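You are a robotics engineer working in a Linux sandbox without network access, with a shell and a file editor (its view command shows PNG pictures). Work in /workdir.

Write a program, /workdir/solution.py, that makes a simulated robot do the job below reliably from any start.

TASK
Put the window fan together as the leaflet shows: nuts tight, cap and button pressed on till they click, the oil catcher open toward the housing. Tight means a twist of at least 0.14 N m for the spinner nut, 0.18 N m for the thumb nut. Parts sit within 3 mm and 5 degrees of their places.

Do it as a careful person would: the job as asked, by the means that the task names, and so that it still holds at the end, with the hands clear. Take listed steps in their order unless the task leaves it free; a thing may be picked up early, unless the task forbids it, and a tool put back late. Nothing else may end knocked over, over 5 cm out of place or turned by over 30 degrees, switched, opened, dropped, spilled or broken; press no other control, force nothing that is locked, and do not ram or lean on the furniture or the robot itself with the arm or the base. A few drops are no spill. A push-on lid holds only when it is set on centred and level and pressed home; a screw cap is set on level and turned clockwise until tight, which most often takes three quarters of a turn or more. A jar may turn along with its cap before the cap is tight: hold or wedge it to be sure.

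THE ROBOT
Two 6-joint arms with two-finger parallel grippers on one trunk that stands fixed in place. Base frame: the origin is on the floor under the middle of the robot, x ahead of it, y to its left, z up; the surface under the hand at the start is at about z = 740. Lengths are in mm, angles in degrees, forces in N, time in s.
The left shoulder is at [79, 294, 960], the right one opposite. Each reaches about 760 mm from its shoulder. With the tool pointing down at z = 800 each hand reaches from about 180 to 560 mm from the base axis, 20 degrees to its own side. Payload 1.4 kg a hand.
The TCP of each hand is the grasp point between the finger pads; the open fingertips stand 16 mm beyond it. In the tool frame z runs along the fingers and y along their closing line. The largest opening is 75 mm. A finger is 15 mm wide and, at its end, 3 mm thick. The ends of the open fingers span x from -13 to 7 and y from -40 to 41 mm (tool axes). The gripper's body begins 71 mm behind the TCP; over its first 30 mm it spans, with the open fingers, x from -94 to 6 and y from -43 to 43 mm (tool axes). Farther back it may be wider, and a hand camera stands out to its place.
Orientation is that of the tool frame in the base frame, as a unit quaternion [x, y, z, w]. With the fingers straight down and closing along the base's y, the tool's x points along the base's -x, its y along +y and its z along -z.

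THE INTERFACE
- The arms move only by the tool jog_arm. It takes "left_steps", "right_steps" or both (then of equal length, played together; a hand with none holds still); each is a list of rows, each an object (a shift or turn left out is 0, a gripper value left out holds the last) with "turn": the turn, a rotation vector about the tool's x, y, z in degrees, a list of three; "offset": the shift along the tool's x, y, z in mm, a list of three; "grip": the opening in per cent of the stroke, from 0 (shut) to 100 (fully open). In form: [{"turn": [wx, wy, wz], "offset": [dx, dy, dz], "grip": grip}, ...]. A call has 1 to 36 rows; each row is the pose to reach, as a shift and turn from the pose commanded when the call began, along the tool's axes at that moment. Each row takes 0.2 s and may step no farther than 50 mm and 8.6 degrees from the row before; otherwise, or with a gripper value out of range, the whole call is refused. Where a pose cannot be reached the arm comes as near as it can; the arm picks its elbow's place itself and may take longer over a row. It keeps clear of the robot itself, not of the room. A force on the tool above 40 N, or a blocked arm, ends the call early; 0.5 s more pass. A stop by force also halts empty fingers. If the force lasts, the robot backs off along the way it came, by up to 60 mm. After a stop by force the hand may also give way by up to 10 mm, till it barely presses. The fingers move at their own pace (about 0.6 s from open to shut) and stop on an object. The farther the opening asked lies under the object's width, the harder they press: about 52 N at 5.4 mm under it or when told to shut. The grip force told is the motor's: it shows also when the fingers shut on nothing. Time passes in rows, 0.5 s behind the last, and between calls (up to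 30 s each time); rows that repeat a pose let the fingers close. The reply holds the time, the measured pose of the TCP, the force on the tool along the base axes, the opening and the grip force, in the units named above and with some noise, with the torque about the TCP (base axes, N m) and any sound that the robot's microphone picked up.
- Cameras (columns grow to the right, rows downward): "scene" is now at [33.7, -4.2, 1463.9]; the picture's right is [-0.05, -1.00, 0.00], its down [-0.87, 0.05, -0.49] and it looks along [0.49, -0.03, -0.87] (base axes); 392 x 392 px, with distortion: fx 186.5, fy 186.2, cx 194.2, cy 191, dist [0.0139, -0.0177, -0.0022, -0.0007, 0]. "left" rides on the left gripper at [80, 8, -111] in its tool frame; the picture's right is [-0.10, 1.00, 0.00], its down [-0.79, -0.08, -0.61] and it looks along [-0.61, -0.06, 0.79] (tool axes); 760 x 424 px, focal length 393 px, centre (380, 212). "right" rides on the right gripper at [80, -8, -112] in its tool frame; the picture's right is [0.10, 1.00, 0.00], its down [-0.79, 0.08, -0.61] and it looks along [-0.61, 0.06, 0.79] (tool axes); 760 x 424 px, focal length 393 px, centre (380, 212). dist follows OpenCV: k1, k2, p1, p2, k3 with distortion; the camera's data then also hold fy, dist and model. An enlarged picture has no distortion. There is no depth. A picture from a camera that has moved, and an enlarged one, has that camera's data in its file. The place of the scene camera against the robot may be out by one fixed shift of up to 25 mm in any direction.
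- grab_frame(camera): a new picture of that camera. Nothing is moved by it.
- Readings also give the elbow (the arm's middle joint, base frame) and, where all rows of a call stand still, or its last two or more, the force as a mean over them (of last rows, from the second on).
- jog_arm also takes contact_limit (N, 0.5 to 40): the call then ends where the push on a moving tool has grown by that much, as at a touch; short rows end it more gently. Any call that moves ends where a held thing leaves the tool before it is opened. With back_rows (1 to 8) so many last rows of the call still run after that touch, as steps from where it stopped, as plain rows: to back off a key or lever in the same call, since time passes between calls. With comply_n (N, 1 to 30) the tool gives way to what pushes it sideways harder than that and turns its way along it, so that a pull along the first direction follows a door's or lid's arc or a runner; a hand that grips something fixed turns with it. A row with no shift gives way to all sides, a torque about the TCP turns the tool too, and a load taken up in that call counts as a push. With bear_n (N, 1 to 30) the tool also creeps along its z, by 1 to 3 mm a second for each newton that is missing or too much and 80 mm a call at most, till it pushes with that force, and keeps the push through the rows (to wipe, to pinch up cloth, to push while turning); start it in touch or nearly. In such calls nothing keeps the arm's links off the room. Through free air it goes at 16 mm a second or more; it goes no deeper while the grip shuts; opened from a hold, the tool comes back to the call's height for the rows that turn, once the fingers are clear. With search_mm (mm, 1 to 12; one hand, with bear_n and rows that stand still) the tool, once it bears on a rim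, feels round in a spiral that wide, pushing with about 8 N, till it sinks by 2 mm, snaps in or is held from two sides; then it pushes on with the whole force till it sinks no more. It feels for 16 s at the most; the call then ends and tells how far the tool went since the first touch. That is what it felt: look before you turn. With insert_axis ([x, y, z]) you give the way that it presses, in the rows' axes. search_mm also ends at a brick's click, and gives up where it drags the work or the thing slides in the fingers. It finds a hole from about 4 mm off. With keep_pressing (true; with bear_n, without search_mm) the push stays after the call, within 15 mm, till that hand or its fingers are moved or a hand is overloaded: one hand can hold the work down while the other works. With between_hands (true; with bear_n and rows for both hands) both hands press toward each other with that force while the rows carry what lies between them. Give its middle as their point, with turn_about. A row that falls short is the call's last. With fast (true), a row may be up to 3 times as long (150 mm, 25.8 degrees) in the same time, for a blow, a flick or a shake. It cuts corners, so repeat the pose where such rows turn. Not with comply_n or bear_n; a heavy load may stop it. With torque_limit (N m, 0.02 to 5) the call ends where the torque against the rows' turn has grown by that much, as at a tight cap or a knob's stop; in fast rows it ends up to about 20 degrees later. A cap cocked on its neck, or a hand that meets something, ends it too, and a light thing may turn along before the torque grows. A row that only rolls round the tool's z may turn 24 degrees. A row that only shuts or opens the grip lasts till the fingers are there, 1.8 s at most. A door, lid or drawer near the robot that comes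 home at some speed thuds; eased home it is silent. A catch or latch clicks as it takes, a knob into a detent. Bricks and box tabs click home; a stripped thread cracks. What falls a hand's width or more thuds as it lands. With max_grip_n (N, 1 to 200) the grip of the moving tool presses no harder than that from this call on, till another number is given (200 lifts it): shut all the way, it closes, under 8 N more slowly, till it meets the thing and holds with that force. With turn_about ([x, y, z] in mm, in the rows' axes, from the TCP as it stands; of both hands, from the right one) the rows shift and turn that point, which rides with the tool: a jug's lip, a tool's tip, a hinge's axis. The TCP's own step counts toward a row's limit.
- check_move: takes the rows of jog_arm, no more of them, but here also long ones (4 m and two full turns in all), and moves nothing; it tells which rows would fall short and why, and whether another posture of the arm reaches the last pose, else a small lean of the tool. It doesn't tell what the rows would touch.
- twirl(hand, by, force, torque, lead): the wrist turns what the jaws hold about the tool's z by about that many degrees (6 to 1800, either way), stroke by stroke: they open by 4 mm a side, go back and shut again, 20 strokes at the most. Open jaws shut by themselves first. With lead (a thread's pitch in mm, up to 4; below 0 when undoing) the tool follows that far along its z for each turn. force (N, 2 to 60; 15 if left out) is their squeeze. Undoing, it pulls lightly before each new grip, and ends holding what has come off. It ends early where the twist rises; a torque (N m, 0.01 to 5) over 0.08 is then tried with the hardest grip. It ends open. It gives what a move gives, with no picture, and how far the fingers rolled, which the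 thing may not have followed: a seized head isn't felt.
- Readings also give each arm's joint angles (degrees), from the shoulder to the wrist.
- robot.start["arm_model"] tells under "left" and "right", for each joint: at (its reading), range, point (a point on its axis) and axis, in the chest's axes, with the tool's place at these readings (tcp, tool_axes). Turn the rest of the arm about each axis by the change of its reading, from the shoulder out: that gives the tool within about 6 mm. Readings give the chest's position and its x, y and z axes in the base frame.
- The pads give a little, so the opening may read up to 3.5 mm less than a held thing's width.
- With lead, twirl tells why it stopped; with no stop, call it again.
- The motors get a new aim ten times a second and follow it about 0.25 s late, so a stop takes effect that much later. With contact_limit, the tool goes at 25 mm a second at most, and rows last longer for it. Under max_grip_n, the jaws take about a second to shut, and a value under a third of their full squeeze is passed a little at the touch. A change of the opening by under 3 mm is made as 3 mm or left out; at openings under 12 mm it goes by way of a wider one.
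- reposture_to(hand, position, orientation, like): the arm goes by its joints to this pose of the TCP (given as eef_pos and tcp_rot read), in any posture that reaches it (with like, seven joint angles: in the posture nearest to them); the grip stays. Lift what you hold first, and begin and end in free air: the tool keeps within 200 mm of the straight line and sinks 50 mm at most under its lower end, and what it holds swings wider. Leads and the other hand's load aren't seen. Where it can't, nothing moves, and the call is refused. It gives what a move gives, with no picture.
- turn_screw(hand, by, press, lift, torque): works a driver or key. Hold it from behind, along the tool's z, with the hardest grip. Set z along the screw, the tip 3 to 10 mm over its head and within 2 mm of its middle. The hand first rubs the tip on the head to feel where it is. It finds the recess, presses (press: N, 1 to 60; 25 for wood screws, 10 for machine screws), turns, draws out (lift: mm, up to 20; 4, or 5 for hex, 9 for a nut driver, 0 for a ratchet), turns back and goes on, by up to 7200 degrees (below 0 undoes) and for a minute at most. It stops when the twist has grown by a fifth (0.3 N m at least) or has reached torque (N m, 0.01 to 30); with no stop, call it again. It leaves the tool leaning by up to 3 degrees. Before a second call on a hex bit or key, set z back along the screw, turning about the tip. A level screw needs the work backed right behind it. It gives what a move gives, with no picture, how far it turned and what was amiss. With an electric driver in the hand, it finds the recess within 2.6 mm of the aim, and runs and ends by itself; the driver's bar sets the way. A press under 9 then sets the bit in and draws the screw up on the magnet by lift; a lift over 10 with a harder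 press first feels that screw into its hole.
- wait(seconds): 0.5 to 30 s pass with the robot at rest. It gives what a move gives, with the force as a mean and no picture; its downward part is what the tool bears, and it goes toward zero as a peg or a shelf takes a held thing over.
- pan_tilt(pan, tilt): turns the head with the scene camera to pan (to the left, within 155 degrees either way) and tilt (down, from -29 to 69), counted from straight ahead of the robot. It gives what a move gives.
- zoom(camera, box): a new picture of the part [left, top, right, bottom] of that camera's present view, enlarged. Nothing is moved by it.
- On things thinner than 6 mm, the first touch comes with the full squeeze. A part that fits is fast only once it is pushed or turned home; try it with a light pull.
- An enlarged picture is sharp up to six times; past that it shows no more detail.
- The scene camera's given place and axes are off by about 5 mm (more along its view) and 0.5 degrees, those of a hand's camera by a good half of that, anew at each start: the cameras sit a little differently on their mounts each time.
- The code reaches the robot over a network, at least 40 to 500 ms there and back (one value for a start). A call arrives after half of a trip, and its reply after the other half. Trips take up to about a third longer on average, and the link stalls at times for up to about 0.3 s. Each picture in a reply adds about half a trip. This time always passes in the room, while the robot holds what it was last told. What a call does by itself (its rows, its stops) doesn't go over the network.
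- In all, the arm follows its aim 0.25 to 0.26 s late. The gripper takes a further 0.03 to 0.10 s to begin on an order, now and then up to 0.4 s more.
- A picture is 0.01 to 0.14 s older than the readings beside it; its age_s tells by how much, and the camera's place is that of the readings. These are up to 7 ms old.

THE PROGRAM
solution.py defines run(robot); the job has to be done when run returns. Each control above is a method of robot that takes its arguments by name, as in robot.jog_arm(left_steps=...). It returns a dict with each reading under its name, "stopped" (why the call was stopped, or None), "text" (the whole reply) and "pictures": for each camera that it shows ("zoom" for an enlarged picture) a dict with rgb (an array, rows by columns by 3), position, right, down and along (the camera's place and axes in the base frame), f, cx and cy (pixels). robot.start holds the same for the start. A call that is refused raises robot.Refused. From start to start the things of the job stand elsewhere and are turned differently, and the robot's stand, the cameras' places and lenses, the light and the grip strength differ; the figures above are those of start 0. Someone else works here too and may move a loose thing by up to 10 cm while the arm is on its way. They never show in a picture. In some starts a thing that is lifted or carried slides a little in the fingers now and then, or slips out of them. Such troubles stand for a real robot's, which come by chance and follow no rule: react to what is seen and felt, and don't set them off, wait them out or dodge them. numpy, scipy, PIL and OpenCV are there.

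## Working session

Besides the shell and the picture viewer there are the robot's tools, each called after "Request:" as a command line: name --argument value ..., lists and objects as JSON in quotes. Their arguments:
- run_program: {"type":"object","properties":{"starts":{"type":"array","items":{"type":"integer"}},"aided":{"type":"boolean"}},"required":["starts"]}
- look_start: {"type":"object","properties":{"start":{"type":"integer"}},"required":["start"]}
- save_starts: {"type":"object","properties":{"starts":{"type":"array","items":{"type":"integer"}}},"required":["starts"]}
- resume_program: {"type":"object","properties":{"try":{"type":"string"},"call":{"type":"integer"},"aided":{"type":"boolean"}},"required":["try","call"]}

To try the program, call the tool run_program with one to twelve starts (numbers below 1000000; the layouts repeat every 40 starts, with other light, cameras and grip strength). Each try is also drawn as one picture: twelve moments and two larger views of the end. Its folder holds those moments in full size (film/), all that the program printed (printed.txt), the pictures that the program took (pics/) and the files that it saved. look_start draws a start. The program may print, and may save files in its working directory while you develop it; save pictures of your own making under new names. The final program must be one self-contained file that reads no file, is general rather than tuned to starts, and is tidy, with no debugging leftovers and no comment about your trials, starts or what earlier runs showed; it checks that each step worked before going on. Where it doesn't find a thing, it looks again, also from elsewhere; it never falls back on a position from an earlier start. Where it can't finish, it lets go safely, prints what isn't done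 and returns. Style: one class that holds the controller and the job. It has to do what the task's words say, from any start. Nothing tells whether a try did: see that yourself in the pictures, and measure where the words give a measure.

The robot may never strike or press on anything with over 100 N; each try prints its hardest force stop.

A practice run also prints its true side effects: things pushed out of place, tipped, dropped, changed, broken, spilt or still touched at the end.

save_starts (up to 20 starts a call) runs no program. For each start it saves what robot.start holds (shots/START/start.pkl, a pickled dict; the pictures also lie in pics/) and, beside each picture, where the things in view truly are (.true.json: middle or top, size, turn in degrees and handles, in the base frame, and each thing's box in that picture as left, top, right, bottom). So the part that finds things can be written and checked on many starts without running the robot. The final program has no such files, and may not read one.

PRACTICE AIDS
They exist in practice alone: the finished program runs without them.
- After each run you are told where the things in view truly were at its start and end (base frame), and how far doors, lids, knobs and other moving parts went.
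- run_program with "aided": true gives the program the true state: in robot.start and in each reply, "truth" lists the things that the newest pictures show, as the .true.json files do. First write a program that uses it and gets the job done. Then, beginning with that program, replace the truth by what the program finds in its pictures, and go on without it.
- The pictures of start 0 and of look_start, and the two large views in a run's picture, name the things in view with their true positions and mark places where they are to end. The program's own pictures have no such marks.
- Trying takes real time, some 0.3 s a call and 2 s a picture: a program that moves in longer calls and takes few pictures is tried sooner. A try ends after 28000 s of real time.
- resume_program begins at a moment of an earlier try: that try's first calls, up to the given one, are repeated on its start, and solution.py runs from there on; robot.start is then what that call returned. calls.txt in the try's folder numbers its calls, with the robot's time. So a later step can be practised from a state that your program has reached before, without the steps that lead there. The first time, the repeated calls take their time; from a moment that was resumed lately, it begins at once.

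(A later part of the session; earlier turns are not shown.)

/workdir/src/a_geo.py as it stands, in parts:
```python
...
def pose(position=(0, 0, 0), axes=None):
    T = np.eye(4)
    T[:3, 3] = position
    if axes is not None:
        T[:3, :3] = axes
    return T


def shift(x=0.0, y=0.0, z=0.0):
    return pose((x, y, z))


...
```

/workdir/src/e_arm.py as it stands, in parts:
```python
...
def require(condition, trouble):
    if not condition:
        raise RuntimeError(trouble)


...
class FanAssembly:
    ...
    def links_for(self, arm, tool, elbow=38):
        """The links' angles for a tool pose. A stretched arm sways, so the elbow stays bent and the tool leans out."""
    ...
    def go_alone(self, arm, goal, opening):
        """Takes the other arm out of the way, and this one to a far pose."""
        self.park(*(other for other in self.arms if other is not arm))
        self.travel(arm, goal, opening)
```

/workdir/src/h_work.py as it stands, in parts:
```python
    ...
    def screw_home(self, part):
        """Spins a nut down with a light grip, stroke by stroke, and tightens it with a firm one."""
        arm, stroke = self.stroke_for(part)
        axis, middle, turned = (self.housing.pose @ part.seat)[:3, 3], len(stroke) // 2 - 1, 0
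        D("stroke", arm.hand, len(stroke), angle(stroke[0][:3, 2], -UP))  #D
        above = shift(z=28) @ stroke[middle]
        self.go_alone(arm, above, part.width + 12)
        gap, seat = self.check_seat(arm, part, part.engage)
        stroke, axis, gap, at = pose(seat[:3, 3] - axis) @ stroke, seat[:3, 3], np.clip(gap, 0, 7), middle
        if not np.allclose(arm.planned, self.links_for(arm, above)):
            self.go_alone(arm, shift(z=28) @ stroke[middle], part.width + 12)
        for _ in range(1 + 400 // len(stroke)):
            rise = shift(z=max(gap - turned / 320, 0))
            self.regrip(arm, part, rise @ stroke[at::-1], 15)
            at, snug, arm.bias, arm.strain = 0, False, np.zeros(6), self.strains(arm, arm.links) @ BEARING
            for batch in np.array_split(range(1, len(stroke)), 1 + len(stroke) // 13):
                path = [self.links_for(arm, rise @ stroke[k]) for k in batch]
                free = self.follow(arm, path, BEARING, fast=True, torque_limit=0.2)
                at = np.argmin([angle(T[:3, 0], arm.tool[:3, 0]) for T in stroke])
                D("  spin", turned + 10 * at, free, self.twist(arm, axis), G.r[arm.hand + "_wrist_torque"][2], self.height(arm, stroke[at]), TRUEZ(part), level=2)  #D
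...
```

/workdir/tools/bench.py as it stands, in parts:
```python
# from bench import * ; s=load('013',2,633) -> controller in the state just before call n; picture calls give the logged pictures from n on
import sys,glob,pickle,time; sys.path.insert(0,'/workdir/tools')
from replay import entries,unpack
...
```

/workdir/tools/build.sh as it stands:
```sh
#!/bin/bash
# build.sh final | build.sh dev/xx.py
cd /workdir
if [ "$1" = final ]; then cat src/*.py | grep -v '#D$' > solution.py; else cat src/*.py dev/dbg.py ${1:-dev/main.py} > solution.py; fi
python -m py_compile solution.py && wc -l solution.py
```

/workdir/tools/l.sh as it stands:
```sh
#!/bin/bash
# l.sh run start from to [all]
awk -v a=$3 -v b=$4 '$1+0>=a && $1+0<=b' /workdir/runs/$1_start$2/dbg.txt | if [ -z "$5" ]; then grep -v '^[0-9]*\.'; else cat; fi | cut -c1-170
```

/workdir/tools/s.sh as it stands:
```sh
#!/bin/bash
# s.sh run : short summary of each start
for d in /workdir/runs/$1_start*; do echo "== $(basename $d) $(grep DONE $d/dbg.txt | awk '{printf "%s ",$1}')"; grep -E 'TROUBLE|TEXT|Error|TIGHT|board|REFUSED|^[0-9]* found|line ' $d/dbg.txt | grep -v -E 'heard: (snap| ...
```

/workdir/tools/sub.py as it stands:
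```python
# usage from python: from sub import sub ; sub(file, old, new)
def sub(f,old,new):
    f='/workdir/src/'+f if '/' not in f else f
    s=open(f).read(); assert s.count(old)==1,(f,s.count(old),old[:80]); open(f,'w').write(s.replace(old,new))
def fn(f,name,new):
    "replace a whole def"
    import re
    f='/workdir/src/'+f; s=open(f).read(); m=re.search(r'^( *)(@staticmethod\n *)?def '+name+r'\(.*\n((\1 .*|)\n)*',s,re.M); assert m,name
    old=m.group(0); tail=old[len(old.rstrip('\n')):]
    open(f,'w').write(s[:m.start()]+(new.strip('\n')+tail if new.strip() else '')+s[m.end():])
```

```bash
cd /workdir; for s in 32 64 38 52; do echo == $s; awk '/FAULT belief/{on=1} on{print} /DONE thumb/{on=0}' runs/032_start$s/dbg.txt | grep -v -E 'settle|options|free|spin|tighten|spot|found|torque grew' | cut -c1-125 | head -22; done; grep -h -E 'TROUBLE' runs/032_start*/dbg.txt | cut -d' ' -f2- | sort | uniq -c
```

```text
== 32
584 FAULT belief
584 stroke left 13 30.01
590  seat using 0.41 79 [-0.7 -3.2 0.6 0. ] guard 0.35 334 [0.8 0.1 -0.3 -0. ] part 0.19 [-1.5 -0.1 -1.4 -1.2 -1.3 -0. ]
593  seat using 0.43 50 [0.2 1.5 0.8 0. ] guard 0.25 236 [0.2 -0.7 -0.3 -0. ] part 0.18 [1.4 0.2 -0.5 -0.9 0.3 0. ]
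596  seat using 0.19 76 [0.1 -0.2 0.4 -0. ] guard 0.43 476 [-0. 0.6 0.4 -0.4] part 0.41 [1.7 2.2 1.1 -1.8 -0.5 0. ]
601 watch 0.93 [455.9 -51.1 804.5] tilt 0 dir -162 yaw -92.6 | err [-0. -0.2 5.5] tilt 0 yaw -93.0
601 look left 3.22 [-32. 42. 63. 53. -8. 25.]
605  seat using 0.97 76 [0.5 1.1 -1.1 -0.2] guard 0.89 551 [-0.8 1.2 -1.7 0.1] part 0.86 [-0.5 1.6 4.8 0.4 0.6 -0. ]
605  gap [-0.4 0. 5.2] 0.71 T[0,2,5]/0/-159
653 FAULT dip
703 TROUBLE the hand doesn't get to its place
706 stroke left 9 35.01
710  seat using 0.91 67 [-1.7 4. -0.5 0.6] guard 0.80 342 [-1. 2.7 -1.7 1.2] part 0.76 [-2.6 4.2 -2.7 -0.4 0.4 0. ]
710  gap [-0.2 -0.1 2.5] 0.56 T[0,0,3]/0/81
837 TEXT ['stopped in row 8 (left hand): the held thing left the tool; the commanded pose is now the measured one']
843 TROUBLE the hand has caught on something
859 watch 0.94 [455.7 -49.3 804.5] tilt 0 dir -162 yaw -91.4 | err [-0.3 -0.4 5.5] tilt 0 yaw -91.0
859 stroke right 10 45.01
863  seat using 0.87 13 [0.1 -0.5 -0.7 -0. ] guard 0.95 215 [0.2 -1.7 -1.4 -0.1] part 0.98 [-0.3 -0.9 -1.8 -0.2 0.2 0. ]
863  gap [0.2 -0.5 -2.1] 0.33 T[1,0,-1]/0/175
882  seat using 0.00 0 [0. 0. -0. 0.] guard 0.92 232 [0.4 -0.7 -1.1 -0.1] part 0.95 [-0.5 -0.1 -1.4 -0.1 0.2 -0. ]
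882  gap [-0.6 0.8 -0.2] 0.16 T[1,0,-1]/0/170
== 64
511 FAULT belief
511 stroke left 12 25.01
517  seat using 0.41 77 [0.1 1. -0.3 0. ] guard 0.36 431 [0.5 -2.8 -1. 0.1] part 0.26 [-0.6 -1.9 6.8 1.2 -1.5 0. ]
520  seat using 0.27 70 [-0.2 0.6 0.2 0. ] guard 0.27 236 [0.2 -1. -0.9 -0.4] part 0.17 [-0.7 -0.1 -2.1 1.2 0.2 0. ]
523  seat using 0.11 86 [0.3 -0. 0.1 0.2] guard 0.35 603 [-0.3 0.4 -0.5 -0. ] part 0.39 [0.9 -0.5 4.6 0.3 0. -0. ]
528 watch 0.95 [450.2 -41.2 804.5] tilt 0 dir 178 yaw -86.5 | err [-0.6 0.3 5.5] tilt 0 yaw -87.0
528 look left 2.77 [-27. 51. 42. 68. 1. 3.]
533  seat using 0.93 76 [0.8 0.6 0.2 -0.2] guard 0.92 515 [0.1 0.4 -1. 0.1] part 0.91 [0.6 0.5 5.2 0.1 0.2 -0. ]
533  gap [-0.1 -0.1 4.8] 0.31 T[0,1,5]/0/-74
577 FAULT dip
613 TROUBLE the hand doesn't get to its place
616 stroke left 9 35.01
620  seat using 0.91 63 [0.2 1.9 -0.9 0.1] guard 0.89 394 [-0.6 1.2 -1.2 0.6] part 0.90 [-1.3 2.7 -1.4 0.2 0.1 -0. ]
620  gap [-0.3 0.2 3.4] 0.19 T[0,0,3]/0/4
734  seat using 0.96 77 [0.3 1.8 -0.8 0.1] guard 0.85 398 [-0.5 1.2 -1.2 0.5] part 0.85 [-1.6 2.9 -1. 0.1 -0.3 -0. ]
734  gap [-0.4 0.2 -0.8] 0.36 T[-1,0,-1]/0/-96
734 DONE thumb nut T[-1,0,-1]/0/-96 t 1304.80
== 38
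510 FAULT belief
510 stroke left 10 35.01
513  seat using 0.45 82 [-0.5 -1.7 0.5 0. ] guard 0.34 362 [-0.2 -0.6 0.2 0.3] part 0.41 [2. 0.3 3.4 -2.6 -1.2 0. ]
516  seat using 0.13 40 [0.1 2. 0.7 0.2] guard 0.24 263 [0.3 0.8 -0.3 -0.1] part 0.26 [1.4 -1.1 5.3 -1.1 -0.1 0. ]
519  seat using 0.23 84 [0.1 -0.8 1. -0.1] guard 0.41 484 [0.6 0.5 0.3 -0.2] part 0.32 [-0.8 0.6 -0.9 0.1 1.4 -0. ]
524 watch 0.93 [456.9 -38.5 804.5] tilt 0 dir -153 yaw -98.7 | err [-0.1 -0.1 5.5] tilt 0 yaw -99.0
524 look left 3.38 [-26. 51. 49. 57. 8. 56.]
528  seat using 0.96 130 [0.8 0.7 0.5 0.2] guard 0.87 535 [1.2 0.7 -0.8 0.1] part 0.83 [0.9 0.2 5. 0.2 0.2 -0. ]
528  gap [-0. -0.2 4.9] 0.44 T[1,0,5]/0/-140
558 TROUBLE the hand doesn't get to its place
561 stroke left 8 45.01
565  seat using 0.96 68 [0.4 0.5 -0.5 -0.3] guard 0.77 357 [0.4 0.9 -1.5 0.1] part 0.94 [0.1 0.8 -1. 0.1 0.1 -0. ]
565  gap [-0.1 0.1 4.3] 0.11 T[0,1,4]/0/35
570 FAULT dip
728  seat using 0.92 83 [1. 0.3 -0.1 0.2] guard 0.78 343 [1.4 -0.7 -1.6 0. ] part 0.91 [0.4 -0.1 -2. 0.1 0.2 -0. ]
728  gap [-0.1 -0.2 -1.7] 0.20 T[1,0,-1]/0/-167
728 DONE thumb nut T[1,0,-1]/0/-167 t 1292.30
== 52
553 FAULT belief
553 stroke left 12 40.01
559  seat using 0.59 72 [1.3 1.8 -0. -0. ] guard 0.46 398 [-0.9 -0.6 -0.3 -0.1] part 0.36 [-0.5 0. 1.6 1.1 0.2 -0. ]
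562  seat using 0.08 62 [8.6 -12.9 -0.7 -0.1] guard 0.39 249 [9.1 -13.2 0.4 -0.6] part 0.30 [1.4 -2.5 2.7 0.3 0.9 -0. ]
565  seat using 0.35 109 [12.1 12.7 -1.5 -0.5] guard 0.48 668 [11.9 12.3 -0.7 0.6] part 0.34 [0.7 1.3 1.7 -0.3 -0.3 -0. ]
570 watch 0.95 [455.9 -72.8 804.5] tilt 0 dir 179 yaw -91.3 | err [-0.4 0.4 5.5] tilt 0 yaw -91.0
570 look right 3.25 [35. 46. 56. 51. 8. -26.]
574  seat using 0.77 26 [0.1 -0.5 -0.3 0. ] guard 0.88 304 [-0.2 -0.8 -1.5 -0.1] part 0.94 [0.7 -1.1 4.7 0.1 -0.1 0. ]
574  gap [0.5 -0.6 5. ] 0.17 T[1,0,5]/0/-179
621 FAULT dip
629 TROUBLE the hand doesn't get to its place
632 stroke right 11 45.00
638  seat using 0.94 13 [0.1 -0. 0. 0. ] guard 0.90 226 [-0.9 0.8 -1.3 0.4] part 0.96 [-1. 1.9 -1.8 0.1 0.2 -0. ]
638  gap [-1.3 1.6 3.4] 0.26 T[0,1,4]/0/114
757  seat using 0.00 0 [0. -0. 0. 0.] guard 0.87 233 [0.8 0.5 -1.2 0.2] part 0.95 [0.4 1.5 -1.5 -0. 0.2 -0. ]
757  gap [-0.5 0.9 -0.3] 0.23 T[1,0,-1]/0/134
757 DONE thumb nut T[1,0,-1]/0/134 t 1347.90
      1 TROUBLE it isn't where it was
      4 TROUBLE the hand doesn't get to its place
      1 TROUBLE the hand has caught on something
```

```bash
cd /workdir && tools/l.sh 032 32 690 703 all | cut -c1-110; echo; tools/l.sh 032 32 820 843 all | cut -c1-110; echo; tools/l.sh 032 64 604 613 all| cut -c1-110; echo; tools/l.sh 032 38 548 558 all| cut -c1-110; echo; tools/l.sh 032 52 620 629 all| cut -c1-110; tools/l.sh 032 32 863 882 all | cut -c1-110
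```

```text
690.   settle [-6.9 4.1 -2.7] [-0.01 0.17 -0.71 0.74 -0.07 0.14]
691.   settle [-6.2 4.6 -2.6] [-0.09 0.03 -0.41 0.64 -0.07 0.04]
693.   spin 780 True 0.08 0.08 -0.18 T[0,0,3]/0/139
694.   spin 840 True 0.04 0.04 -0.19 T[0,0,3]/0/81
699.   settle [-7.3 4.6 -2.2] [0.01 0.45 -1.16 0.91 0.05 0.11]
700.   settle [-7.5 4.7 -0.8] [0.01 0.42 -0.76 0.49 0.05 0.11]
701.   settle [-7.2 4.7 -0.1] [0.04 -0.59 1.4 -1.04 0.21 0.12]
702.   settle [-7.7 5. -4.7] [0.04 -0.08 -0.63 0.56 0.13 -0.28]
703.   settle [-8.7 4.7 -2.3] [0.04 0.23 -0.65 0.26 -0.1 -0.17]
703 TROUBLE the hand doesn't get to its place

820.   settle [1.5 0.5 -1.2] [-0.12 -0.15 -0.11 0.49 -0. 0.03]
822   tighten 2 0.27 0.27 T[1,0,-1]/0/-176
823   tighten 4 0.36 0.36 T[1,0,-1]/0/-177
824   tighten 6 0.34 0.34 T[1,0,-1]/0/-179
825   tighten 8 0.38 0.38 T[1,0,-1]/0/179
826   tighten 10 0.41 0.41 T[1,0,-1]/0/178
827   tighten 12 0.43 0.43 T[1,0,-1]/0/176
828   tighten 14 0.37 0.40 T[1,0,-1]/0/176
829   tighten 16 0.32 0.32 T[1,0,-1]/0/176
830   tighten 18 0.17 0.32 T[1,0,-1]/0/175
831   tighten 20 0.27 0.27 T[1,0,-1]/0/175
834.   settle [-2.2 0.4 2.4] [-0. 0.19 0.39 -1.04 -0.25 0.02]
835.   settle [0.9 -1.5 2.4] [-0. -0.02 0.53 -0.21 -0.25 0.12]
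837 TEXT ['stopped in row 8 (left hand): the held thing left the tool; the commanded pose is now the measured 
839.   spin 1620 False -0.01 -0.01 9.40 T[1,0,-1]/0/175
843 TROUBLE the hand has caught on something

604.   spin 660 True 0.04 0.09 -1.41 T[0,0,3]/0/4
609.   settle [-7.3 3.7 -2.8] [0.1 0.23 -0.85 0.58 0.18 0.22]
610.   settle [-8.2 3.2 -1. ] [0.1 0.06 -0.06 -0.2 -0.12 0.13]
611.   settle [-7.8 3. -2.3] [0.1 0.06 -0.36 0.19 -0.12 0.01]
612.   settle [-5.8 1.6 3.4] [0.11 -0.1 1.11 -0.51 -0.12 -0.06]
613.   settle [-8.4 3.2 1.4] [0.11 -0.5 1.62 -1.54 -0.12 -0.09]
613 TROUBLE the hand doesn't get to its place

548.   settle [-7.4 3.6 -2.9] [0.07 -0.01 -0.36 0.3 0.02 0.18]
549.   settle [-7.5 3.2 1.6] [0.11 -0.46 1.56 -1.26 0.02 -0. ]
551.   spin 180 True 0.09 0.09 4.18 T[0,1,4]/0/35
554.   settle [-6. 3.7 -0.2] [-0.02 -0.07 0.26 0.05 -0.02 0.13]
555.   settle [-6.4 3.5 0.1] [0.09 -0.02 0.2 0.03 0.23 0.08]
556.   settle [-7. 3.7 -4.4] [0.09 0.18 -1.17 1.09 0.15 0.04]
557.   settle [-7.3 3.4 -0. ] [0.09 0.17 -0.13 0.08 0.01 -0.11]
558.   settle [-7.9 3.8 -4.4] [0.09 0.17 -1.03 0.77 0.01 -0.11]
558 TROUBLE the hand doesn't get to its place

621.   spin 440 True 0.03 0.03 5.10 T[0,1,4]/0/113
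621 FAULT dip
625.   settle [-4.7 3.1 3.3] [0.04 0.32 0.04 0.19 0.04 -0.05]
626.   settle [-5.6 4.4 -2. ] [0.04 -0.31 0.27 -0.14 0.19 0.11]
627.   settle [-6.2 4.4 0.1] [0.04 -0.73 1.69 -1.46 0.1 0.24]
628.   settle [-6.8 4.2 -5.8] [0.09 -0.08 -0.95 0.73 0.07 0. ]
629.   settle [-8.3 4. -2.8] [0.09 0.81 -1.95 0.97 -0.29 0. ]
629 TROUBLE the hand doesn't get to its place
863  seat using 0.87 13 [0.1 -0.5 -0.7 -0. ] guard 0.95 215 [0.2 -1.7 -1.4 -0.1] part 0.98 [-0.3 -0.9 -1.8 -0.
863  gap [0.2 -0.5 -2.1] 0.33 T[1,0,-1]/0/175
868 TEXT ['stopped in row 6 (right hand): the torque grew by the amount asked; the commanded pose is now the m
870.   spin 40 False 0.00 0.04 -0.07 T[1,0,-1]/0/175
874   tighten 2 0.26 0.26 T[1,0,-1]/0/175
875   tighten 4 0.38 0.38 T[1,0,-1]/0/174
876   tighten 6 0.43 0.43 T[1,0,-1]/0/172
877   tighten 8 0.50 0.50 T[1,0,-1]/0/170
882  seat using 0.00 0 [0. 0. -0. 0.] guard 0.92 232 [0.4 -0.7 -1.1 -0.1] part 0.95 [-0.5 -0.1 -1.4 -0.1 0.2 -
882  gap [-0.6 0.8 -0.2] 0.16 T[1,0,-1]/0/170
882 DONE thumb nut T[1,0,-1]/0/170 t 1650.80
882 plan thumb nut 3.77 direct 3.77 pick 1.11 place 2.58 True
882   way right [0. 0. 9.] 0 [14. 26. 130. 23. 1. 16.] [35. 30. 92. 56. 1. -41.]
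```

```bash
cd /workdir && python3 - <<'EOF'
import sys; sys.path.insert(0,'/workdir/tools')
from sub import sub,fn
sub('h_work.py','''        stroke, axis, gap, at = pose(seat[:3, 3] - axis) @ stroke, seat[:3, 3], np.clip(gap, 0, 7), middle
        if not np.allclose(arm.planned, self.links_for(arm, above)):
            self.go_alone(arm, shift(z=28) @ stroke[middle], part.width + 12)
''','''        require(np.linalg.norm((self.housing.pose @ part.seat)[:3, 3] - axis) < 3, "the fan isn't where it was")
        if not np.allclose(arm.planned, self.links_for(arm, above)):
            self.go_alone(arm, above, part.width + 12)
        stroke, axis, gap, at = pose(seat[:3, 3] - axis) @ stroke, seat[:3, 3], np.clip(gap, 0, 7), middle
''')
EOF
python3 tools/wrap.py; tools/build.sh; cp -r src old/src033; df -h /workdir | tail -1
```

```text
2202 solution.py
/dev/vda        252G   21G   61G  26% /
```

Request:
run_program --starts '[70,71,73,74,75,76,77,78,79,112,144,152]' --aided false

```text
start 70: the program ran to its end; ended at 1786 s after 942 calls; force stops 0; side effects: none; picture: runs/033_start70/film.png
truly, at the start (base frame, mm): window fan housing middle [569.0, -45.0, 799.0], turned -90.0 degrees; brass spacer middle [486.0, 368.0, 756.0], turned 63.0 degrees; grease ring middle [664.0, 289.0, 776.0], turned 102.0 degrees; fan wheel middle [339.0, 161.0, 759.0], turned 165.0 degrees; red washer middle [676.0, 141.0, 760.0], turned -89.0 degrees; fan guard middle [630.0, -305.0, 780.0], turned -89.0 degrees; oil catcher middle [347.0, 365.0, 753.0], turned -55.0 degrees; spinner nut middle [459.0, -190.0, 763.0], turned 1.0 degrees; thumb nut middle [364.0, -462.0, 748.0], turned 52.0 degrees; thumb nut middle [364.0, -317.0, 748.0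], turned -20.0 degrees; guard cap middle [488.0, -367.0, 756.0], turned 107.0 degrees; speed button middle [473.0, -419.0, 760.0], turned -15.0 degrees; fan wheel board middle [563.0, 244.0, 751.0], turned -89.0 degrees; fan guard board middle [576.0, -326.0, 745.0], turned -89.0 degrees; red lacquer tray middle [434.0, -785.0, 749.0], turned -90.0 degrees
truly, at the end (base frame, mm): window fan housing middle [462.0, -39.0, 799.0], turned -88.0 degrees; grease ring middle [483.0, -37.0, 796.0], turned 59.0 degrees; fan wheel middle [484.0, -40.0, 793.0], turned -142.0 degrees; fan guard middle [484.0, -39.0, 837.0], turned -88.0 degrees; oil catcher middle [364.0, -1.0, 775.0], turned -89.0 degrees; spinner nut middle [483.0, -38.0, 826.0], turned 44.0 degrees; thumb nut middle [564.0, 47.0, 854.0], turned 146.0 degrees; thumb nut middle [403.0, -123.0, 854.0], turned 108.0 degrees; guard cap middle [484.0, -39.0, 867.0], turned 155.0 degrees; speed button middle [355.0, -77.0, 786.0], turned 58.0 degrees
The fan is put together.

start 71: the program ran to its end; ended at 639 s after 322 calls; force stops 0; side effects: none; picture: runs/033_start71/film.png
truly, at the start (base frame, mm): window fan housing middle [544.0, -95.0, 799.0], turned -90.0 degrees; brass spacer middle [406.0, 282.0, 756.0], turned 89.0 degrees; grease ring middle [676.0, 320.0, 774.0], turned 69.0 degrees; fan wheel middle [396.0, 127.0, 765.0], turned -12.0 degrees; red washer middle [674.0, 85.0, 760.0], turned -90.0 degrees; fan guard middle [619.0, -360.0, 780.0], turned -90.0 degrees; oil catcher middle [496.0, 257.0, 775.0], turned -102.0 degrees; spinner nut middle [362.0, -432.0, 753.0], turned -146.0 degrees; thumb nut middle [390.0, -329.0, 753.0], turned 102.0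 degrees; thumb nut middle [489.0, -231.0, 752.0], turned -33.0 degrees; guard cap middle [406.0, -499.0, 756.0], turned -71.0 degrees; speed button middle [482.0, -457.0, 760.0], turned -147.0 degrees; fan wheel board middle [564.0, 190.0, 751.0], turned -90.0 degrees; fan guard board middle [564.0, -380.0, 745.0], turned -90.0 degrees
truly, at the end (base frame, mm): window fan housing middle [463.0, -94.0, 799.0], turned -90.0 degrees; grease ring middle [676.0, 320.0, 774.0], turned 69.0 degrees; fan wheel middle [396.0, 128.0, 765.0], turned -11.0 degrees; red washer middle [674.0, 85.0, 760.0], turned -90.0 degrees; fan guard middle [597.0, -376.0, 780.0], turned -78.0 degrees; oil catcher middle [496.0, 257.0, 775.0], turned -102.0 degrees; spinner nut middle [359.0, -433.0, 753.0], turned -149.0 degrees; thumb nut middle [350.0, -345.0, 753.0], turned 101.0 degrees; thumb nut middle [268.0, -27.0, 748.0], turned 147.0 degrees; guard cap middle [418.0, -557.0, 756.0], turned -58.0 degrees; speed button middle [484.0, -499.0, 760.0], turned -135.0 degrees
Not done: brass spacer, grease ring, fan wheel, red washer, spinner nut, fan guard, thumb nut, thumb nut, guard cap, oil catcher, speed button. With the first of these, it isn't where it was.

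start 73: the program ran to its end; ended at 1717 s after 898 calls; force stops 0; side effects: none; picture: runs/033_start73/film.png
truly, at the start (base frame, mm): window fan housing middle [567.0, -111.0, 799.0], turned -92.0 degrees; brass spacer middle [318.0, 101.0, 746.0], turned 155.0 degrees; grease ring middle [710.0, 261.0, 774.0], turned 130.0 degrees; fan wheel middle [488.0, 193.0, 765.0], turned -99.0 degrees; red washer middle [680.0, 66.0, 760.0], turned -90.0 degrees; fan guard middle [667.0, -439.0, 780.0], turned 0.0 degrees; oil catcher middle [342.0, 53.0, 765.0], turned 5.0 degrees; spinner nut middle [356.0, -320.0, 753.0], turned 14.0 degrees; thumb nut middle [469.0, -286.0, 758.0], turned 114.0 degrees; thumb nut middle [374.0, -497.0, 748.0], turned 123.0 degrees; guard cap middle [322.0, -381.0, 746.0], turned 178.0 degrees; speed button middle [522.0, -466.0, 760.0], turned -10.0 degrees; fan guard board middle [569.0, -399.0, 745.0], turned -90.0 degrees; fan wheel board middle [570.0, 171.0, 751.0], turned -90.0 degrees
truly, at the end (base frame, mm): window fan housing middle [467.0, -109.0, 799.0], turned -93.0 degrees; grease ring middle [488.0, -111.0, 796.0], turned 66.0 degrees; fan wheel middle [489.0, -111.0, 793.0], turned -71.0 degrees; red washer middle [487.0, -109.0, 810.0], turned -117.0 degrees; fan guard middle [488.0, -110.0, 837.0], turned 87.0 degrees; oil catcher middle [371.0, -63.0, 775.0], turned -92.0 degrees; spinner nut middle [488.0, -110.0, 826.0], turned -19.0 degrees; thumb nut middle [401.0, -189.0, 854.0], turned -114.0 degrees; thumb nut middle [575.0, -31.0, 854.0], turned -118.0 degrees; guard cap middle [488.0, -110.0, 867.0], turned 167.0 degrees; speed button middle [357.0, -138.0, 786.0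], turned 38.0 degrees
The fan is put together.

start 74: the program ran to its end; ended at 2226 s after 1081 calls; force stops 0; side effects: none; picture: runs/033_start74/film.png
truly, at the start (base frame, mm): window fan housing middle [617.0, -89.0, 799.0], turned -86.0 degrees; brass spacer middle [428.0, 298.0, 751.0], turned 92.0 degrees; grease ring middle [747.0, 286.0, 774.0], turned 29.0 degrees; fan wheel middle [521.0, 131.0, 765.0], turned -91.0 degrees; fan guard middle [657.0, -362.0, 780.0], turned -91.0 degrees; oil catcher middle [392.0, 87.0, 765.0], turned -180.0 degrees; spinner nut middle [415.0, -314.0, 753.0], turned 48.0 degrees; thumb nut middle [520.0, -249.0, 758.0], turned -144.0 degrees; thumb nut middle [483.0, -430.0, 758.0], turned 71.0 degrees; guard cap middle [516.0, -516.0, 756.0], turned -169.0 degrees; speed button middle [394.0, -409.0, 750.0], turned 45.0 degrees; fan guard board middle [602.0, -381.0, 745.0], turned -91.0 degrees
truly, at the end (base frame, mm): window fan housing middle [455.0, -97.0, 799.0], turned -85.0 degrees; grease ring middle [475.0, -94.0, 796.0], turned -39.0 degrees; fan wheel middle [476.0, -97.0, 793.0], turned -106.0 degrees; fan guard middle [475.0, -95.0, 837.0], turned -86.0 degrees; oil catcher middle [354.0, -65.0, 775.0], turned -86.0 degrees; spinner nut middle [476.0, -95.0, 826.0], turned 29.0 degrees; thumb nut middle [552.0, -6.0, 854.0], turned -152.0 degrees; thumb nut middle [399.0, -184.0, 854.0], turned -126.0 degrees; guard cap middle [475.0, -95.0, 867.0], turned -174.0 degrees; speed button middle [350.0, -140.0, 786.0], turned -129.0 degrees
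The fan is put together.

start 75: the program ran to its end; ended at 1987 s after 978 calls; force stops 0; side effects: none; picture: runs/033_start75/film.png
truly, at the start (base frame, mm): window fan housing middle [544.0, 5.0, 799.0], turned -90.0 degrees; brass spacer middle [421.0, 352.0, 756.0], turned -14.0 degrees; grease ring middle [685.0, 390.0, 774.0], turned 14.0 degrees; fan wheel middle [389.0, 241.0, 764.0], turned 2.0 degrees; red washer middle [674.0, 185.0, 760.0], turned -90.0 degrees; fan guard middle [601.0, -255.0, 780.0], turned 171.0 degrees; oil catcher middle [364.0, 371.0, 765.0], turned 123.0 degrees; spinner nut middle [410.0, -288.0, 763.0], turned 148.0 degrees; thumb nut middle [402.0, -387.0, 758.0], turned -157.0 degrees; thumb nut middle [400.0, -131.0, 752.0], turned -46.0 degrees; guard cap middle [340.0, -215.0, 746.0], turned 69.0 degrees; speed button middle [346.0, -372.0, 750.0], turned 99.0 degrees; fan wheel board middle [564.0, 290.0, 751.0], turned -90.0 degrees; fan guard board middle [564.0, -280.0, 745.0], turned -90.0 degrees; red lacquer tray middle [434.0, -735.0, 749.0], turned -90.0 degrees
truly, at the end (base frame, mm): window fan housing middle [454.0, 5.0, 799.0], turned -90.0 degrees; grease ring middle [475.0, 4.0, 796.0], turned -69.0 degrees; fan wheel middle [475.0, 4.0, 793.0], turned -142.0 degrees; fan guard middle [475.0, 5.0, 837.0], turned -90.0 degrees; oil catcher middle [357.0, 44.0, 775.0], turned -90.0 degrees; spinner nut middle [475.0, 5.0, 826.0], turned 159.0 degrees; thumb nut middle [392.0, -79.0, 854.0], turned -161.0 degrees; thumb nut middle [558.0, 88.0, 854.0], turned 21.0 degrees; guard cap middle [475.0, 5.0, 867.0], turned -90.0 degrees; speed button middle [346.0,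 -31.0, 786.0], turned -71.0 degrees
The fan is put together.

start 76: the program ran to its end; ended at 1755 s after 926 calls; force stops 0; side effects: none; picture: runs/033_start76/film.png
truly, at the start (base frame, mm): window fan housing middle [534.0, -136.0, 799.0], turned 83.0 degrees; brass spacer middle [406.0, 236.0, 756.0], turned 117.0 degrees; grease ring middle [662.0, 255.0, 775.0], turned 23.0 degrees; fan wheel middle [392.0, 110.0, 764.0], turned -87.0 degrees; red washer middle [674.0, 35.0, 760.0], turned -90.0 degrees; fan guard middle [619.0, -410.0, 780.0], turned -90.0 degrees; oil catcher middle [501.0, 276.0, 775.0], turned -95.0 degrees; spinner nut middle [479.0, -293.0, 763.0], turned -171.0 degrees; thumb nut middle [434.0, -536.0, 758.0], turned 111.0 degrees; thumb nut middle [383.0, -295.0, 748.0], turned -136.0 degrees; guard cap middle [387.0, -358.0, 752.0], turned -35.0 degrees; speed button middle [353.0, -465.0, 750.0], turned 10.0 degrees; fan wheel board middle [564.0, 140.0, 751.0], turned -90.0 degrees; fan guard board middle [564.0, -430.0, 745.0], turned -90.0 degrees
truly, at the end (base frame, mm): window fan housing middle [381.0, -147.0, 799.0], turned 78.0 degrees; grease ring middle [360.0, -142.0, 796.0], turned -18.0 degrees; fan wheel middle [361.0, -141.0, 793.0], turned 54.0 degrees; red washer middle [361.0, -143.0, 810.0], turned 178.0 degrees; fan guard middle [362.0, -142.0, 837.0], turned 78.0 degrees; oil catcher middle [470.0, -206.0, 775.0], turned 78.0 degrees; spinner nut middle [361.0, -142.0, 826.0], turned 16.0 degrees; thumb nut middle [262.0, -206.0, 854.0], turned 85.0 degrees; thumb nut middle [459.0, -78.0, 854.0], turned 27.0 degrees; guard cap middle [362.0, -142.0, 867.0],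 turned 99.0 degrees; speed button middle [494.0, -135.0, 786.0], turned -11.0 degrees
The fan is put together.

start 77: the program ran to its end; ended at 1649 s after 872 calls; force stops 0; side effects: none; picture: runs/033_start77/film.png
truly, at the start (base frame, mm): window fan housing middle [569.0, -58.0, 799.0], turned -90.0 degrees; brass spacer middle [380.0, 389.0, 746.0], turned -84.0 degrees; grease ring middle [640.0, 305.0, 776.0], turned -123.0 degrees; fan wheel middle [366.0, 172.0, 761.0], turned -178.0 degrees; red washer middle [674.0, 135.0, 760.0], turned -90.0 degrees; fan guard middle [675.0, -407.0, 779.0], turned -36.0 degrees; oil catcher middle [512.0, 102.0, 775.0], turned 156.0 degrees; spinner nut middle [385.0, -275.0, 758.0], turned -179.0 degrees; thumb nut middle [402.0, -455.0, 758.0], turned 101.0 degrees; thumb nut middle [494.0, -440.0, 758.0], turned 83.0 degrees; guard cap middle [419.0, -218.0, 756.0], turned -56.0 degrees; speed button middle [485.0, -202.0, 760.0], turned -161.0 degrees; fan wheel board middle [564.0, 240.0, 751.0], turned -90.0 degrees; fan guard board middle [564.0, -330.0, 745.0], turned -90.0 degrees
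truly, at the end (base frame, mm): window fan housing middle [459.0, -47.0, 799.0], turned -87.0 degrees; grease ring middle [479.0, -47.0, 796.0], turned -154.0 degrees; fan wheel middle [478.0, -46.0, 793.0], turned 153.0 degrees; fan guard middle [480.0, -46.0, 837.0], turned 93.0 degrees; oil catcher middle [359.0, -13.0, 775.0], turned -87.0 degrees; spinner nut middle [480.0, -46.0, 826.0], turned -48.0 degrees; thumb nut middle [558.0, 42.0, 854.0], turned 107.0 degrees; thumb nut middle [402.0, -134.0, 854.0], turned -116.0 degrees; guard cap middle [480.0, -46.0, 867.0], turned -72.0 degrees; speed button middle [353.0, -88.0, 786.0], turned -28.0 degrees
The fan is put together.

start 78: the program ran to its end; ended at 1687 s after 904 calls; force stops 0; side effects: none; picture: runs/033_start78/film.png
truly, at the start (base frame, mm): window fan housing middle [564.0, -47.0, 799.0], turned -97.0 degrees; brass spacer middle [294.0, 147.0, 746.0], turned -15.0 degrees; grease ring middle [664.0, 313.0, 776.0], turned -93.0 degrees; fan wheel middle [477.0, 181.0, 765.0], turned -90.0 degrees; red washer middle [674.0, 135.0, 760.0], turned -90.0 degrees; fan guard middle [649.0, -371.0, 780.0], turned -2.0 degrees; oil catcher middle [372.0, 371.0, 765.0], turned 72.0 degrees; spinner nut middle [356.0, -302.0, 753.0], turned 55.0 degrees; thumb nut middle [347.0, -194.0, 748.0], turned 158.0 degrees; thumb nut middle [478.0, -285.0, 758.0], turned 79.0 degrees; guard cap middle [259.0, -376.0, 746.0], turned -49.0 degrees; speed button middle [438.0, -425.0, 760.0], turned 12.0 degrees; fan wheel board middle [564.0, 240.0, 751.0], turned -90.0 degrees; fan guard board middle [564.0, -330.0, 745.0], turned -90.0 degrees
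truly, at the end (base frame, mm): window fan housing middle [468.0, -42.0, 799.0], turned -100.0 degrees; grease ring middle [488.0, -46.0, 796.0], turned -128.0 degrees; fan wheel middle [490.0, -47.0, 793.0], turned -110.0 degrees; fan guard middle [489.0, -46.0, 837.0], turned 80.0 degrees; oil catcher middle [379.0, 13.0, 775.0], turned -100.0 degrees; spinner nut middle [489.0, -46.0, 826.0], turned -175.0 degrees; thumb nut middle [585.0, 22.0, 854.0], turned 178.0 degrees; thumb nut middle [393.0, -113.0, 854.0], turned -156.0 degrees; guard cap middle [489.0, -46.0, 867.0], turned -78.0 degrees; speed button middle [356.0, -58.0, 786.0], turned 82.0 degrees
The fan is put together.

start 79: the program ran to its end; ended at 1006 s after 558 calls; force stops 0; side effects: none; picture: runs/033_start79/film.png
truly, at the start (base frame, mm): window fan housing middle [551.0, -80.0, 799.0], turned -88.0 degrees; brass spacer middle [353.0, 47.0, 746.0], turned 91.0 degrees; grease ring middle [642.0, 322.0, 776.0], turned -171.0 degrees; fan wheel middle [390.0, 168.0, 763.0], turned 104.0 degrees; red washer middle [680.0, 100.0, 760.0], turned -89.0 degrees; fan guard middle [635.0, -347.0, 780.0], turned -89.0 degrees; oil catcher middle [455.0, 299.0, 775.0], turned 103.0 degrees; spinner nut middle [411.0, -510.0, 759.0], turned 53.0 degrees; thumb nut middle [429.0, -281.0, 758.0], turned 34.0 degrees; thumb nut middle [342.0, -284.0, 748.0], turned 45.0 degrees; guard cap middle [227.0, -317.0, 746.0], turned -59.0 degrees; speed button middle [478.0, -352.0, 760.0], turned -165.0 degrees; fan wheel board middle [567.0, 202.0, 751.0], turned -89.0 degrees
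truly, at the end (base frame, mm): window fan housing middle [470.0, -81.0, 799.0], turned -88.0 degrees; grease ring middle [490.0, -80.0, 796.0], turned 132.0 degrees; fan wheel middle [489.0, -80.0, 793.0], turned 157.0 degrees; fan guard middle [484.0, -73.0, 838.0], turned -83.0 degrees; oil catcher middle [455.0, 299.0, 775.0], turned 102.0 degrees; spinner nut middle [491.0, -80.0, 826.0], turned -102.0 degrees; thumb nut middle [429.0, -281.0, 758.0], turned 34.0 degrees; thumb nut middle [342.0, -284.0, 748.0], turned 45.0 degrees; guard cap middle [227.0, -317.0, 746.0], turned -59.0 degrees; speed button middle [478.0, -352.0, 760.0], turned -165.0 degrees
Not done: fan guard, thumb nut, thumb nut, guard cap, oil catcher, speed button. With the first of these, no hand's camera gets a view of it.

start 112: the program ran to its end; ended at 1585 s after 878 calls; force stops 0; side effects: none; picture: runs/033_start112/film.png
truly, at the start (base frame, mm): window fan housing middle [600.0, -33.0, 799.0], turned -93.0 degrees; brass spacer middle [403.0, 298.0, 746.0], turned 168.0 degrees; grease ring middle [738.0, 326.0, 775.0], turned 59.0 degrees; fan wheel middle [527.0, 181.0, 765.0], turned -90.0 degrees; red washer middle [724.0, 135.0, 760.0], turned -90.0 degrees; fan guard middle [682.0, -418.0, 780.0], turned -3.0 degrees; oil catcher middle [398.0, 194.0, 765.0], turned -152.0 degrees; spinner nut middle [397.0, -296.0, 753.0], turned -21.0 degrees; thumb nut middle [529.0, -181.0, 752.0], turned -101.0 degrees; thumb nut middle [486.0, -216.0, 758.0], turned -167.0 degrees; guard cap middle [331.0, -405.0, 746.0], turned 43.0 degrees; speed button middle [459.0, -452.0, 760.0], turned -164.0 degrees; fan wheel board middle [614.0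, 240.0, 751.0], turned -90.0 degrees; fan guard board middle [614.0, -330.0, 745.0], turned -90.0 degrees
truly, at the end (base frame, mm): window fan housing middle [458.0, -44.0, 799.0], turned -96.0 degrees; grease ring middle [479.0, -47.0, 796.0], turned -8.0 degrees; fan wheel middle [480.0, -47.0, 793.0], turned -116.0 degrees; fan guard middle [480.0, -46.0, 837.0], turned 84.0 degrees; oil catcher middle [366.0, 5.0, 775.0], turned -96.0 degrees; spinner nut middle [479.0, -46.0, 826.0], turned 104.0 degrees; thumb nut middle [388.0, -120.0, 854.0], turned -143.0 degrees; thumb nut middle [570.0, 28.0, 854.0], turned 170.0 degrees; guard cap middle [480.0, -46.0, 867.0], turned -113.0 degrees; speed button middle [347.0, -67.0, 786.0], turned 70.0 degrees
The fan is put together.

start 144: the program ran to its end; ended at 1629 s after 856 calls; force stops 0; side effects: none; picture: runs/033_start144/film.png
truly, at the start (base frame, mm): window fan housing middle [596.0, -52.0, 799.0], turned -89.0 degrees; brass spacer middle [483.0, 364.0, 756.0], turned -113.0 degrees; grease ring middle [698.0, 304.0, 776.0], turned 83.0 degrees; fan wheel middle [392.0, 198.0, 759.0], turned -145.0 degrees; red washer middle [724.0, 135.0, 760.0], turned -90.0 degrees; fan guard middle [669.0, -310.0, 780.0], turned -90.0 degrees; oil catcher middle [561.0, 300.0, 775.0], turned 119.0 degrees; spinner nut middle [511.0, -414.0, 763.0], turned -156.0 degrees; thumb nut middle [536.0, -238.0, 758.0], turned 134.0 degrees; thumb nut middle [421.0, -447.0, 748.0], turned 141.0 degrees; guard cap middle [400.0, -258.0, 746.0], turned -103.0 degrees; speed button middle [416.0, -383.0, 750.0], turned 65.0 degrees; fan wheel board middle [614.0, 240.0, 751.0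], turned -90.0 degrees; fan guard board middle [614.0, -330.0, 745.0], turned -90.0 degrees
truly, at the end (base frame, mm): window fan housing middle [454.0, -48.0, 799.0], turned -88.0 degrees; grease ring middle [474.0, -48.0, 796.0], turned 15.0 degrees; fan wheel middle [476.0, -47.0, 793.0], turned -60.0 degrees; fan guard middle [475.0, -47.0, 837.0], turned -88.0 degrees; oil catcher middle [355.0, -12.0, 775.0], turned -88.0 degrees; spinner nut middle [475.0, -47.0, 826.0], turned 45.0 degrees; thumb nut middle [395.0, -133.0, 854.0], turned -88.0 degrees; thumb nut middle [554.0, 40.0, 854.0], turned -104.0 degrees; guard cap middle [475.0, -47.0, 867.0], turned 79.0 degrees; speed button middle [347.0, -87.0, 786.0], turned -113.0 degrees
The fan is put together.

start 152: the program ran to its end; ended at 1648 s after 871 calls; force stops 0; side effects: none; picture: runs/033_start152/film.png
truly, at the start (base frame, mm): window fan housing middle [600.0, -33.0, 799.0], turned -93.0 degrees; brass spacer middle [403.0, 298.0, 746.0], turned 168.0 degrees; grease ring middle [738.0, 326.0, 775.0], turned 59.0 degrees; fan wheel middle [527.0, 181.0, 765.0], turned -90.0 degrees; red washer middle [724.0, 135.0, 760.0], turned -90.0 degrees; fan guard middle [682.0, -418.0, 780.0], turned -3.0 degrees; oil catcher middle [398.0, 194.0, 765.0], turned -152.0 degrees; spinner nut middle [397.0, -296.0, 753.0], turned -21.0 degrees; thumb nut middle [529.0, -181.0, 752.0], turned -101.0 degrees; thumb nut middle [486.0, -216.0, 758.0], turned -167.0 degrees; guard cap middle [331.0, -405.0, 746.0], turned 43.0 degrees; speed button middle [459.0, -452.0, 760.0], turned -164.0 degrees; fan wheel board middle [614.0, 240.0, 751.0], turned -90.0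 degrees; fan guard board middle [614.0, -330.0, 745.0], turned -90.0 degrees
truly, at the end (base frame, mm): window fan housing middle [455.0, -43.0, 799.0], turned -96.0 degrees; grease ring middle [475.0, -46.0, 796.0], turned -8.0 degrees; fan wheel middle [476.0, -48.0, 793.0], turned -126.0 degrees; fan guard middle [477.0, -46.0, 837.0], turned 84.0 degrees; oil catcher middle [363.0, 6.0, 775.0], turned -97.0 degrees; spinner nut middle [476.0, -45.0, 826.0], turned 158.0 degrees; thumb nut middle [385.0, -119.0, 854.0], turned -56.0 degrees; thumb nut middle [568.0, 28.0, 854.0], turned 162.0 degrees; guard cap middle [477.0, -46.0, 867.0], turned -123.0 degrees; speed button middle [344.0, -67.0, 786.0], turned 60.0 degrees
The fan is put together.
```

```bash
cd /workdir && tools/s.sh 033 130 12 | grep -v END | head -150
```

```text
== 033_start112 191 224 252 283 422 452 642 779 806 840 875 
765 TEXT ['stopped in row 9 (right hand): the held thing left the tool; the commanded pose is now the measured one']
== 033_start144 208 234 269 306 440 472 623 746 772 820 853 
155 TROUBLE no hand can take it as it lies
== 033_start152 193 225 252 286 429 460 652 770 800 831 867 
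501 TROUBLE the hand has caught on something
== 033_start70 193 225 256 286 434 468 659 812 861 907 939 
795 TEXT ['stopped in row 11 (right hand): the held thing left the tool; the commanded pose is now the measured one']
816 TROUBLE it isn't where it was
== 033_start71 
16 found housing 0.17 [549.2 -85.7 804.5] tilt 0 dir -133 yaw 90.2
164 TEXT ['stopped in row 15 (left hand): the held thing left the tool; the commanded pose is now the measured one']
166 TROUBLE the arm was stopped on its way
180 found brass spacer 0.00 NONE
183 found brass spacer 0.00 NONE
186 found brass spacer 0.00 NONE
191 found brass spacer 0.00 NONE
191 TROUBLE it isn't to be seen
205 found brass spacer 0.00 NONE
208 found brass spacer 0.00 NONE
211 found brass spacer 0.00 NONE
216 found brass spacer 0.00 NONE
== 033_start73 179 209 241 286 438 474 659 793 824 857 895 
292 TROUBLE it isn't where it was
== 033_start74 194 230 262 290 431 481 842 976 1007 1044 1078 
637 TEXT ['stopped in row 11 (right hand): the held thing left the tool; the commanded pose is now the measured one']
813 TROUBLE it doesn't get tight
== 033_start75 213 260 286 346 501 534 715 838 875 926 974 
146 TEXT ['the right forearm leant on something, up to 18 N', 'stopped in row 8 (right hand): the arm was blocked (forearm on some
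148 TROUBLE the arm was stopped on its way
== 033_start76 204 240 277 314 441 474 625 774 817 876 923 
482 TROUBLE it isn't where it was
== 033_start77 191 220 250 280 418 446 620 742 773 813 869 
154 TEXT ['stopped in row 5 (left hand): the held thing left the tool; the commanded pose is now the measured one']
156 TROUBLE the arm was stopped on its way
== 033_start78 169 197 238 269 426 454 646 784 820 867 901 
== 033_start79 173 223 287 316 463 
230 TROUBLE it isn't where it was
478 TEXT ['stopped in row 8 (right hand): the held thing left the tool; the commanded pose is now the measured one']
480 TROUBLE the arm was stopped on its way
506 TEXT ['stopped in row 22 (right hand): the held thing left the tool; the commanded pose is now the measured one']
508 TROUBLE the arm was stopped on its way
522 found fan guard 0.15 [531.6 -95.9 770.4] tilt 1 dir -60 yaw 169.6
526 TROUBLE it isn't where it was
537 found fan guard 0.07 [531.6 -96. 770.4] tilt 1 dir -59 yaw 169.5
541 TROUBLE it isn't where it was
552 found fan guard 0.00 NONE
555 found fan guard 0.04 [890.2 118.2 769.4] tilt 3 dir 50 yaw 142.3
555 TROUBLE no hand's camera gets a view of it
```

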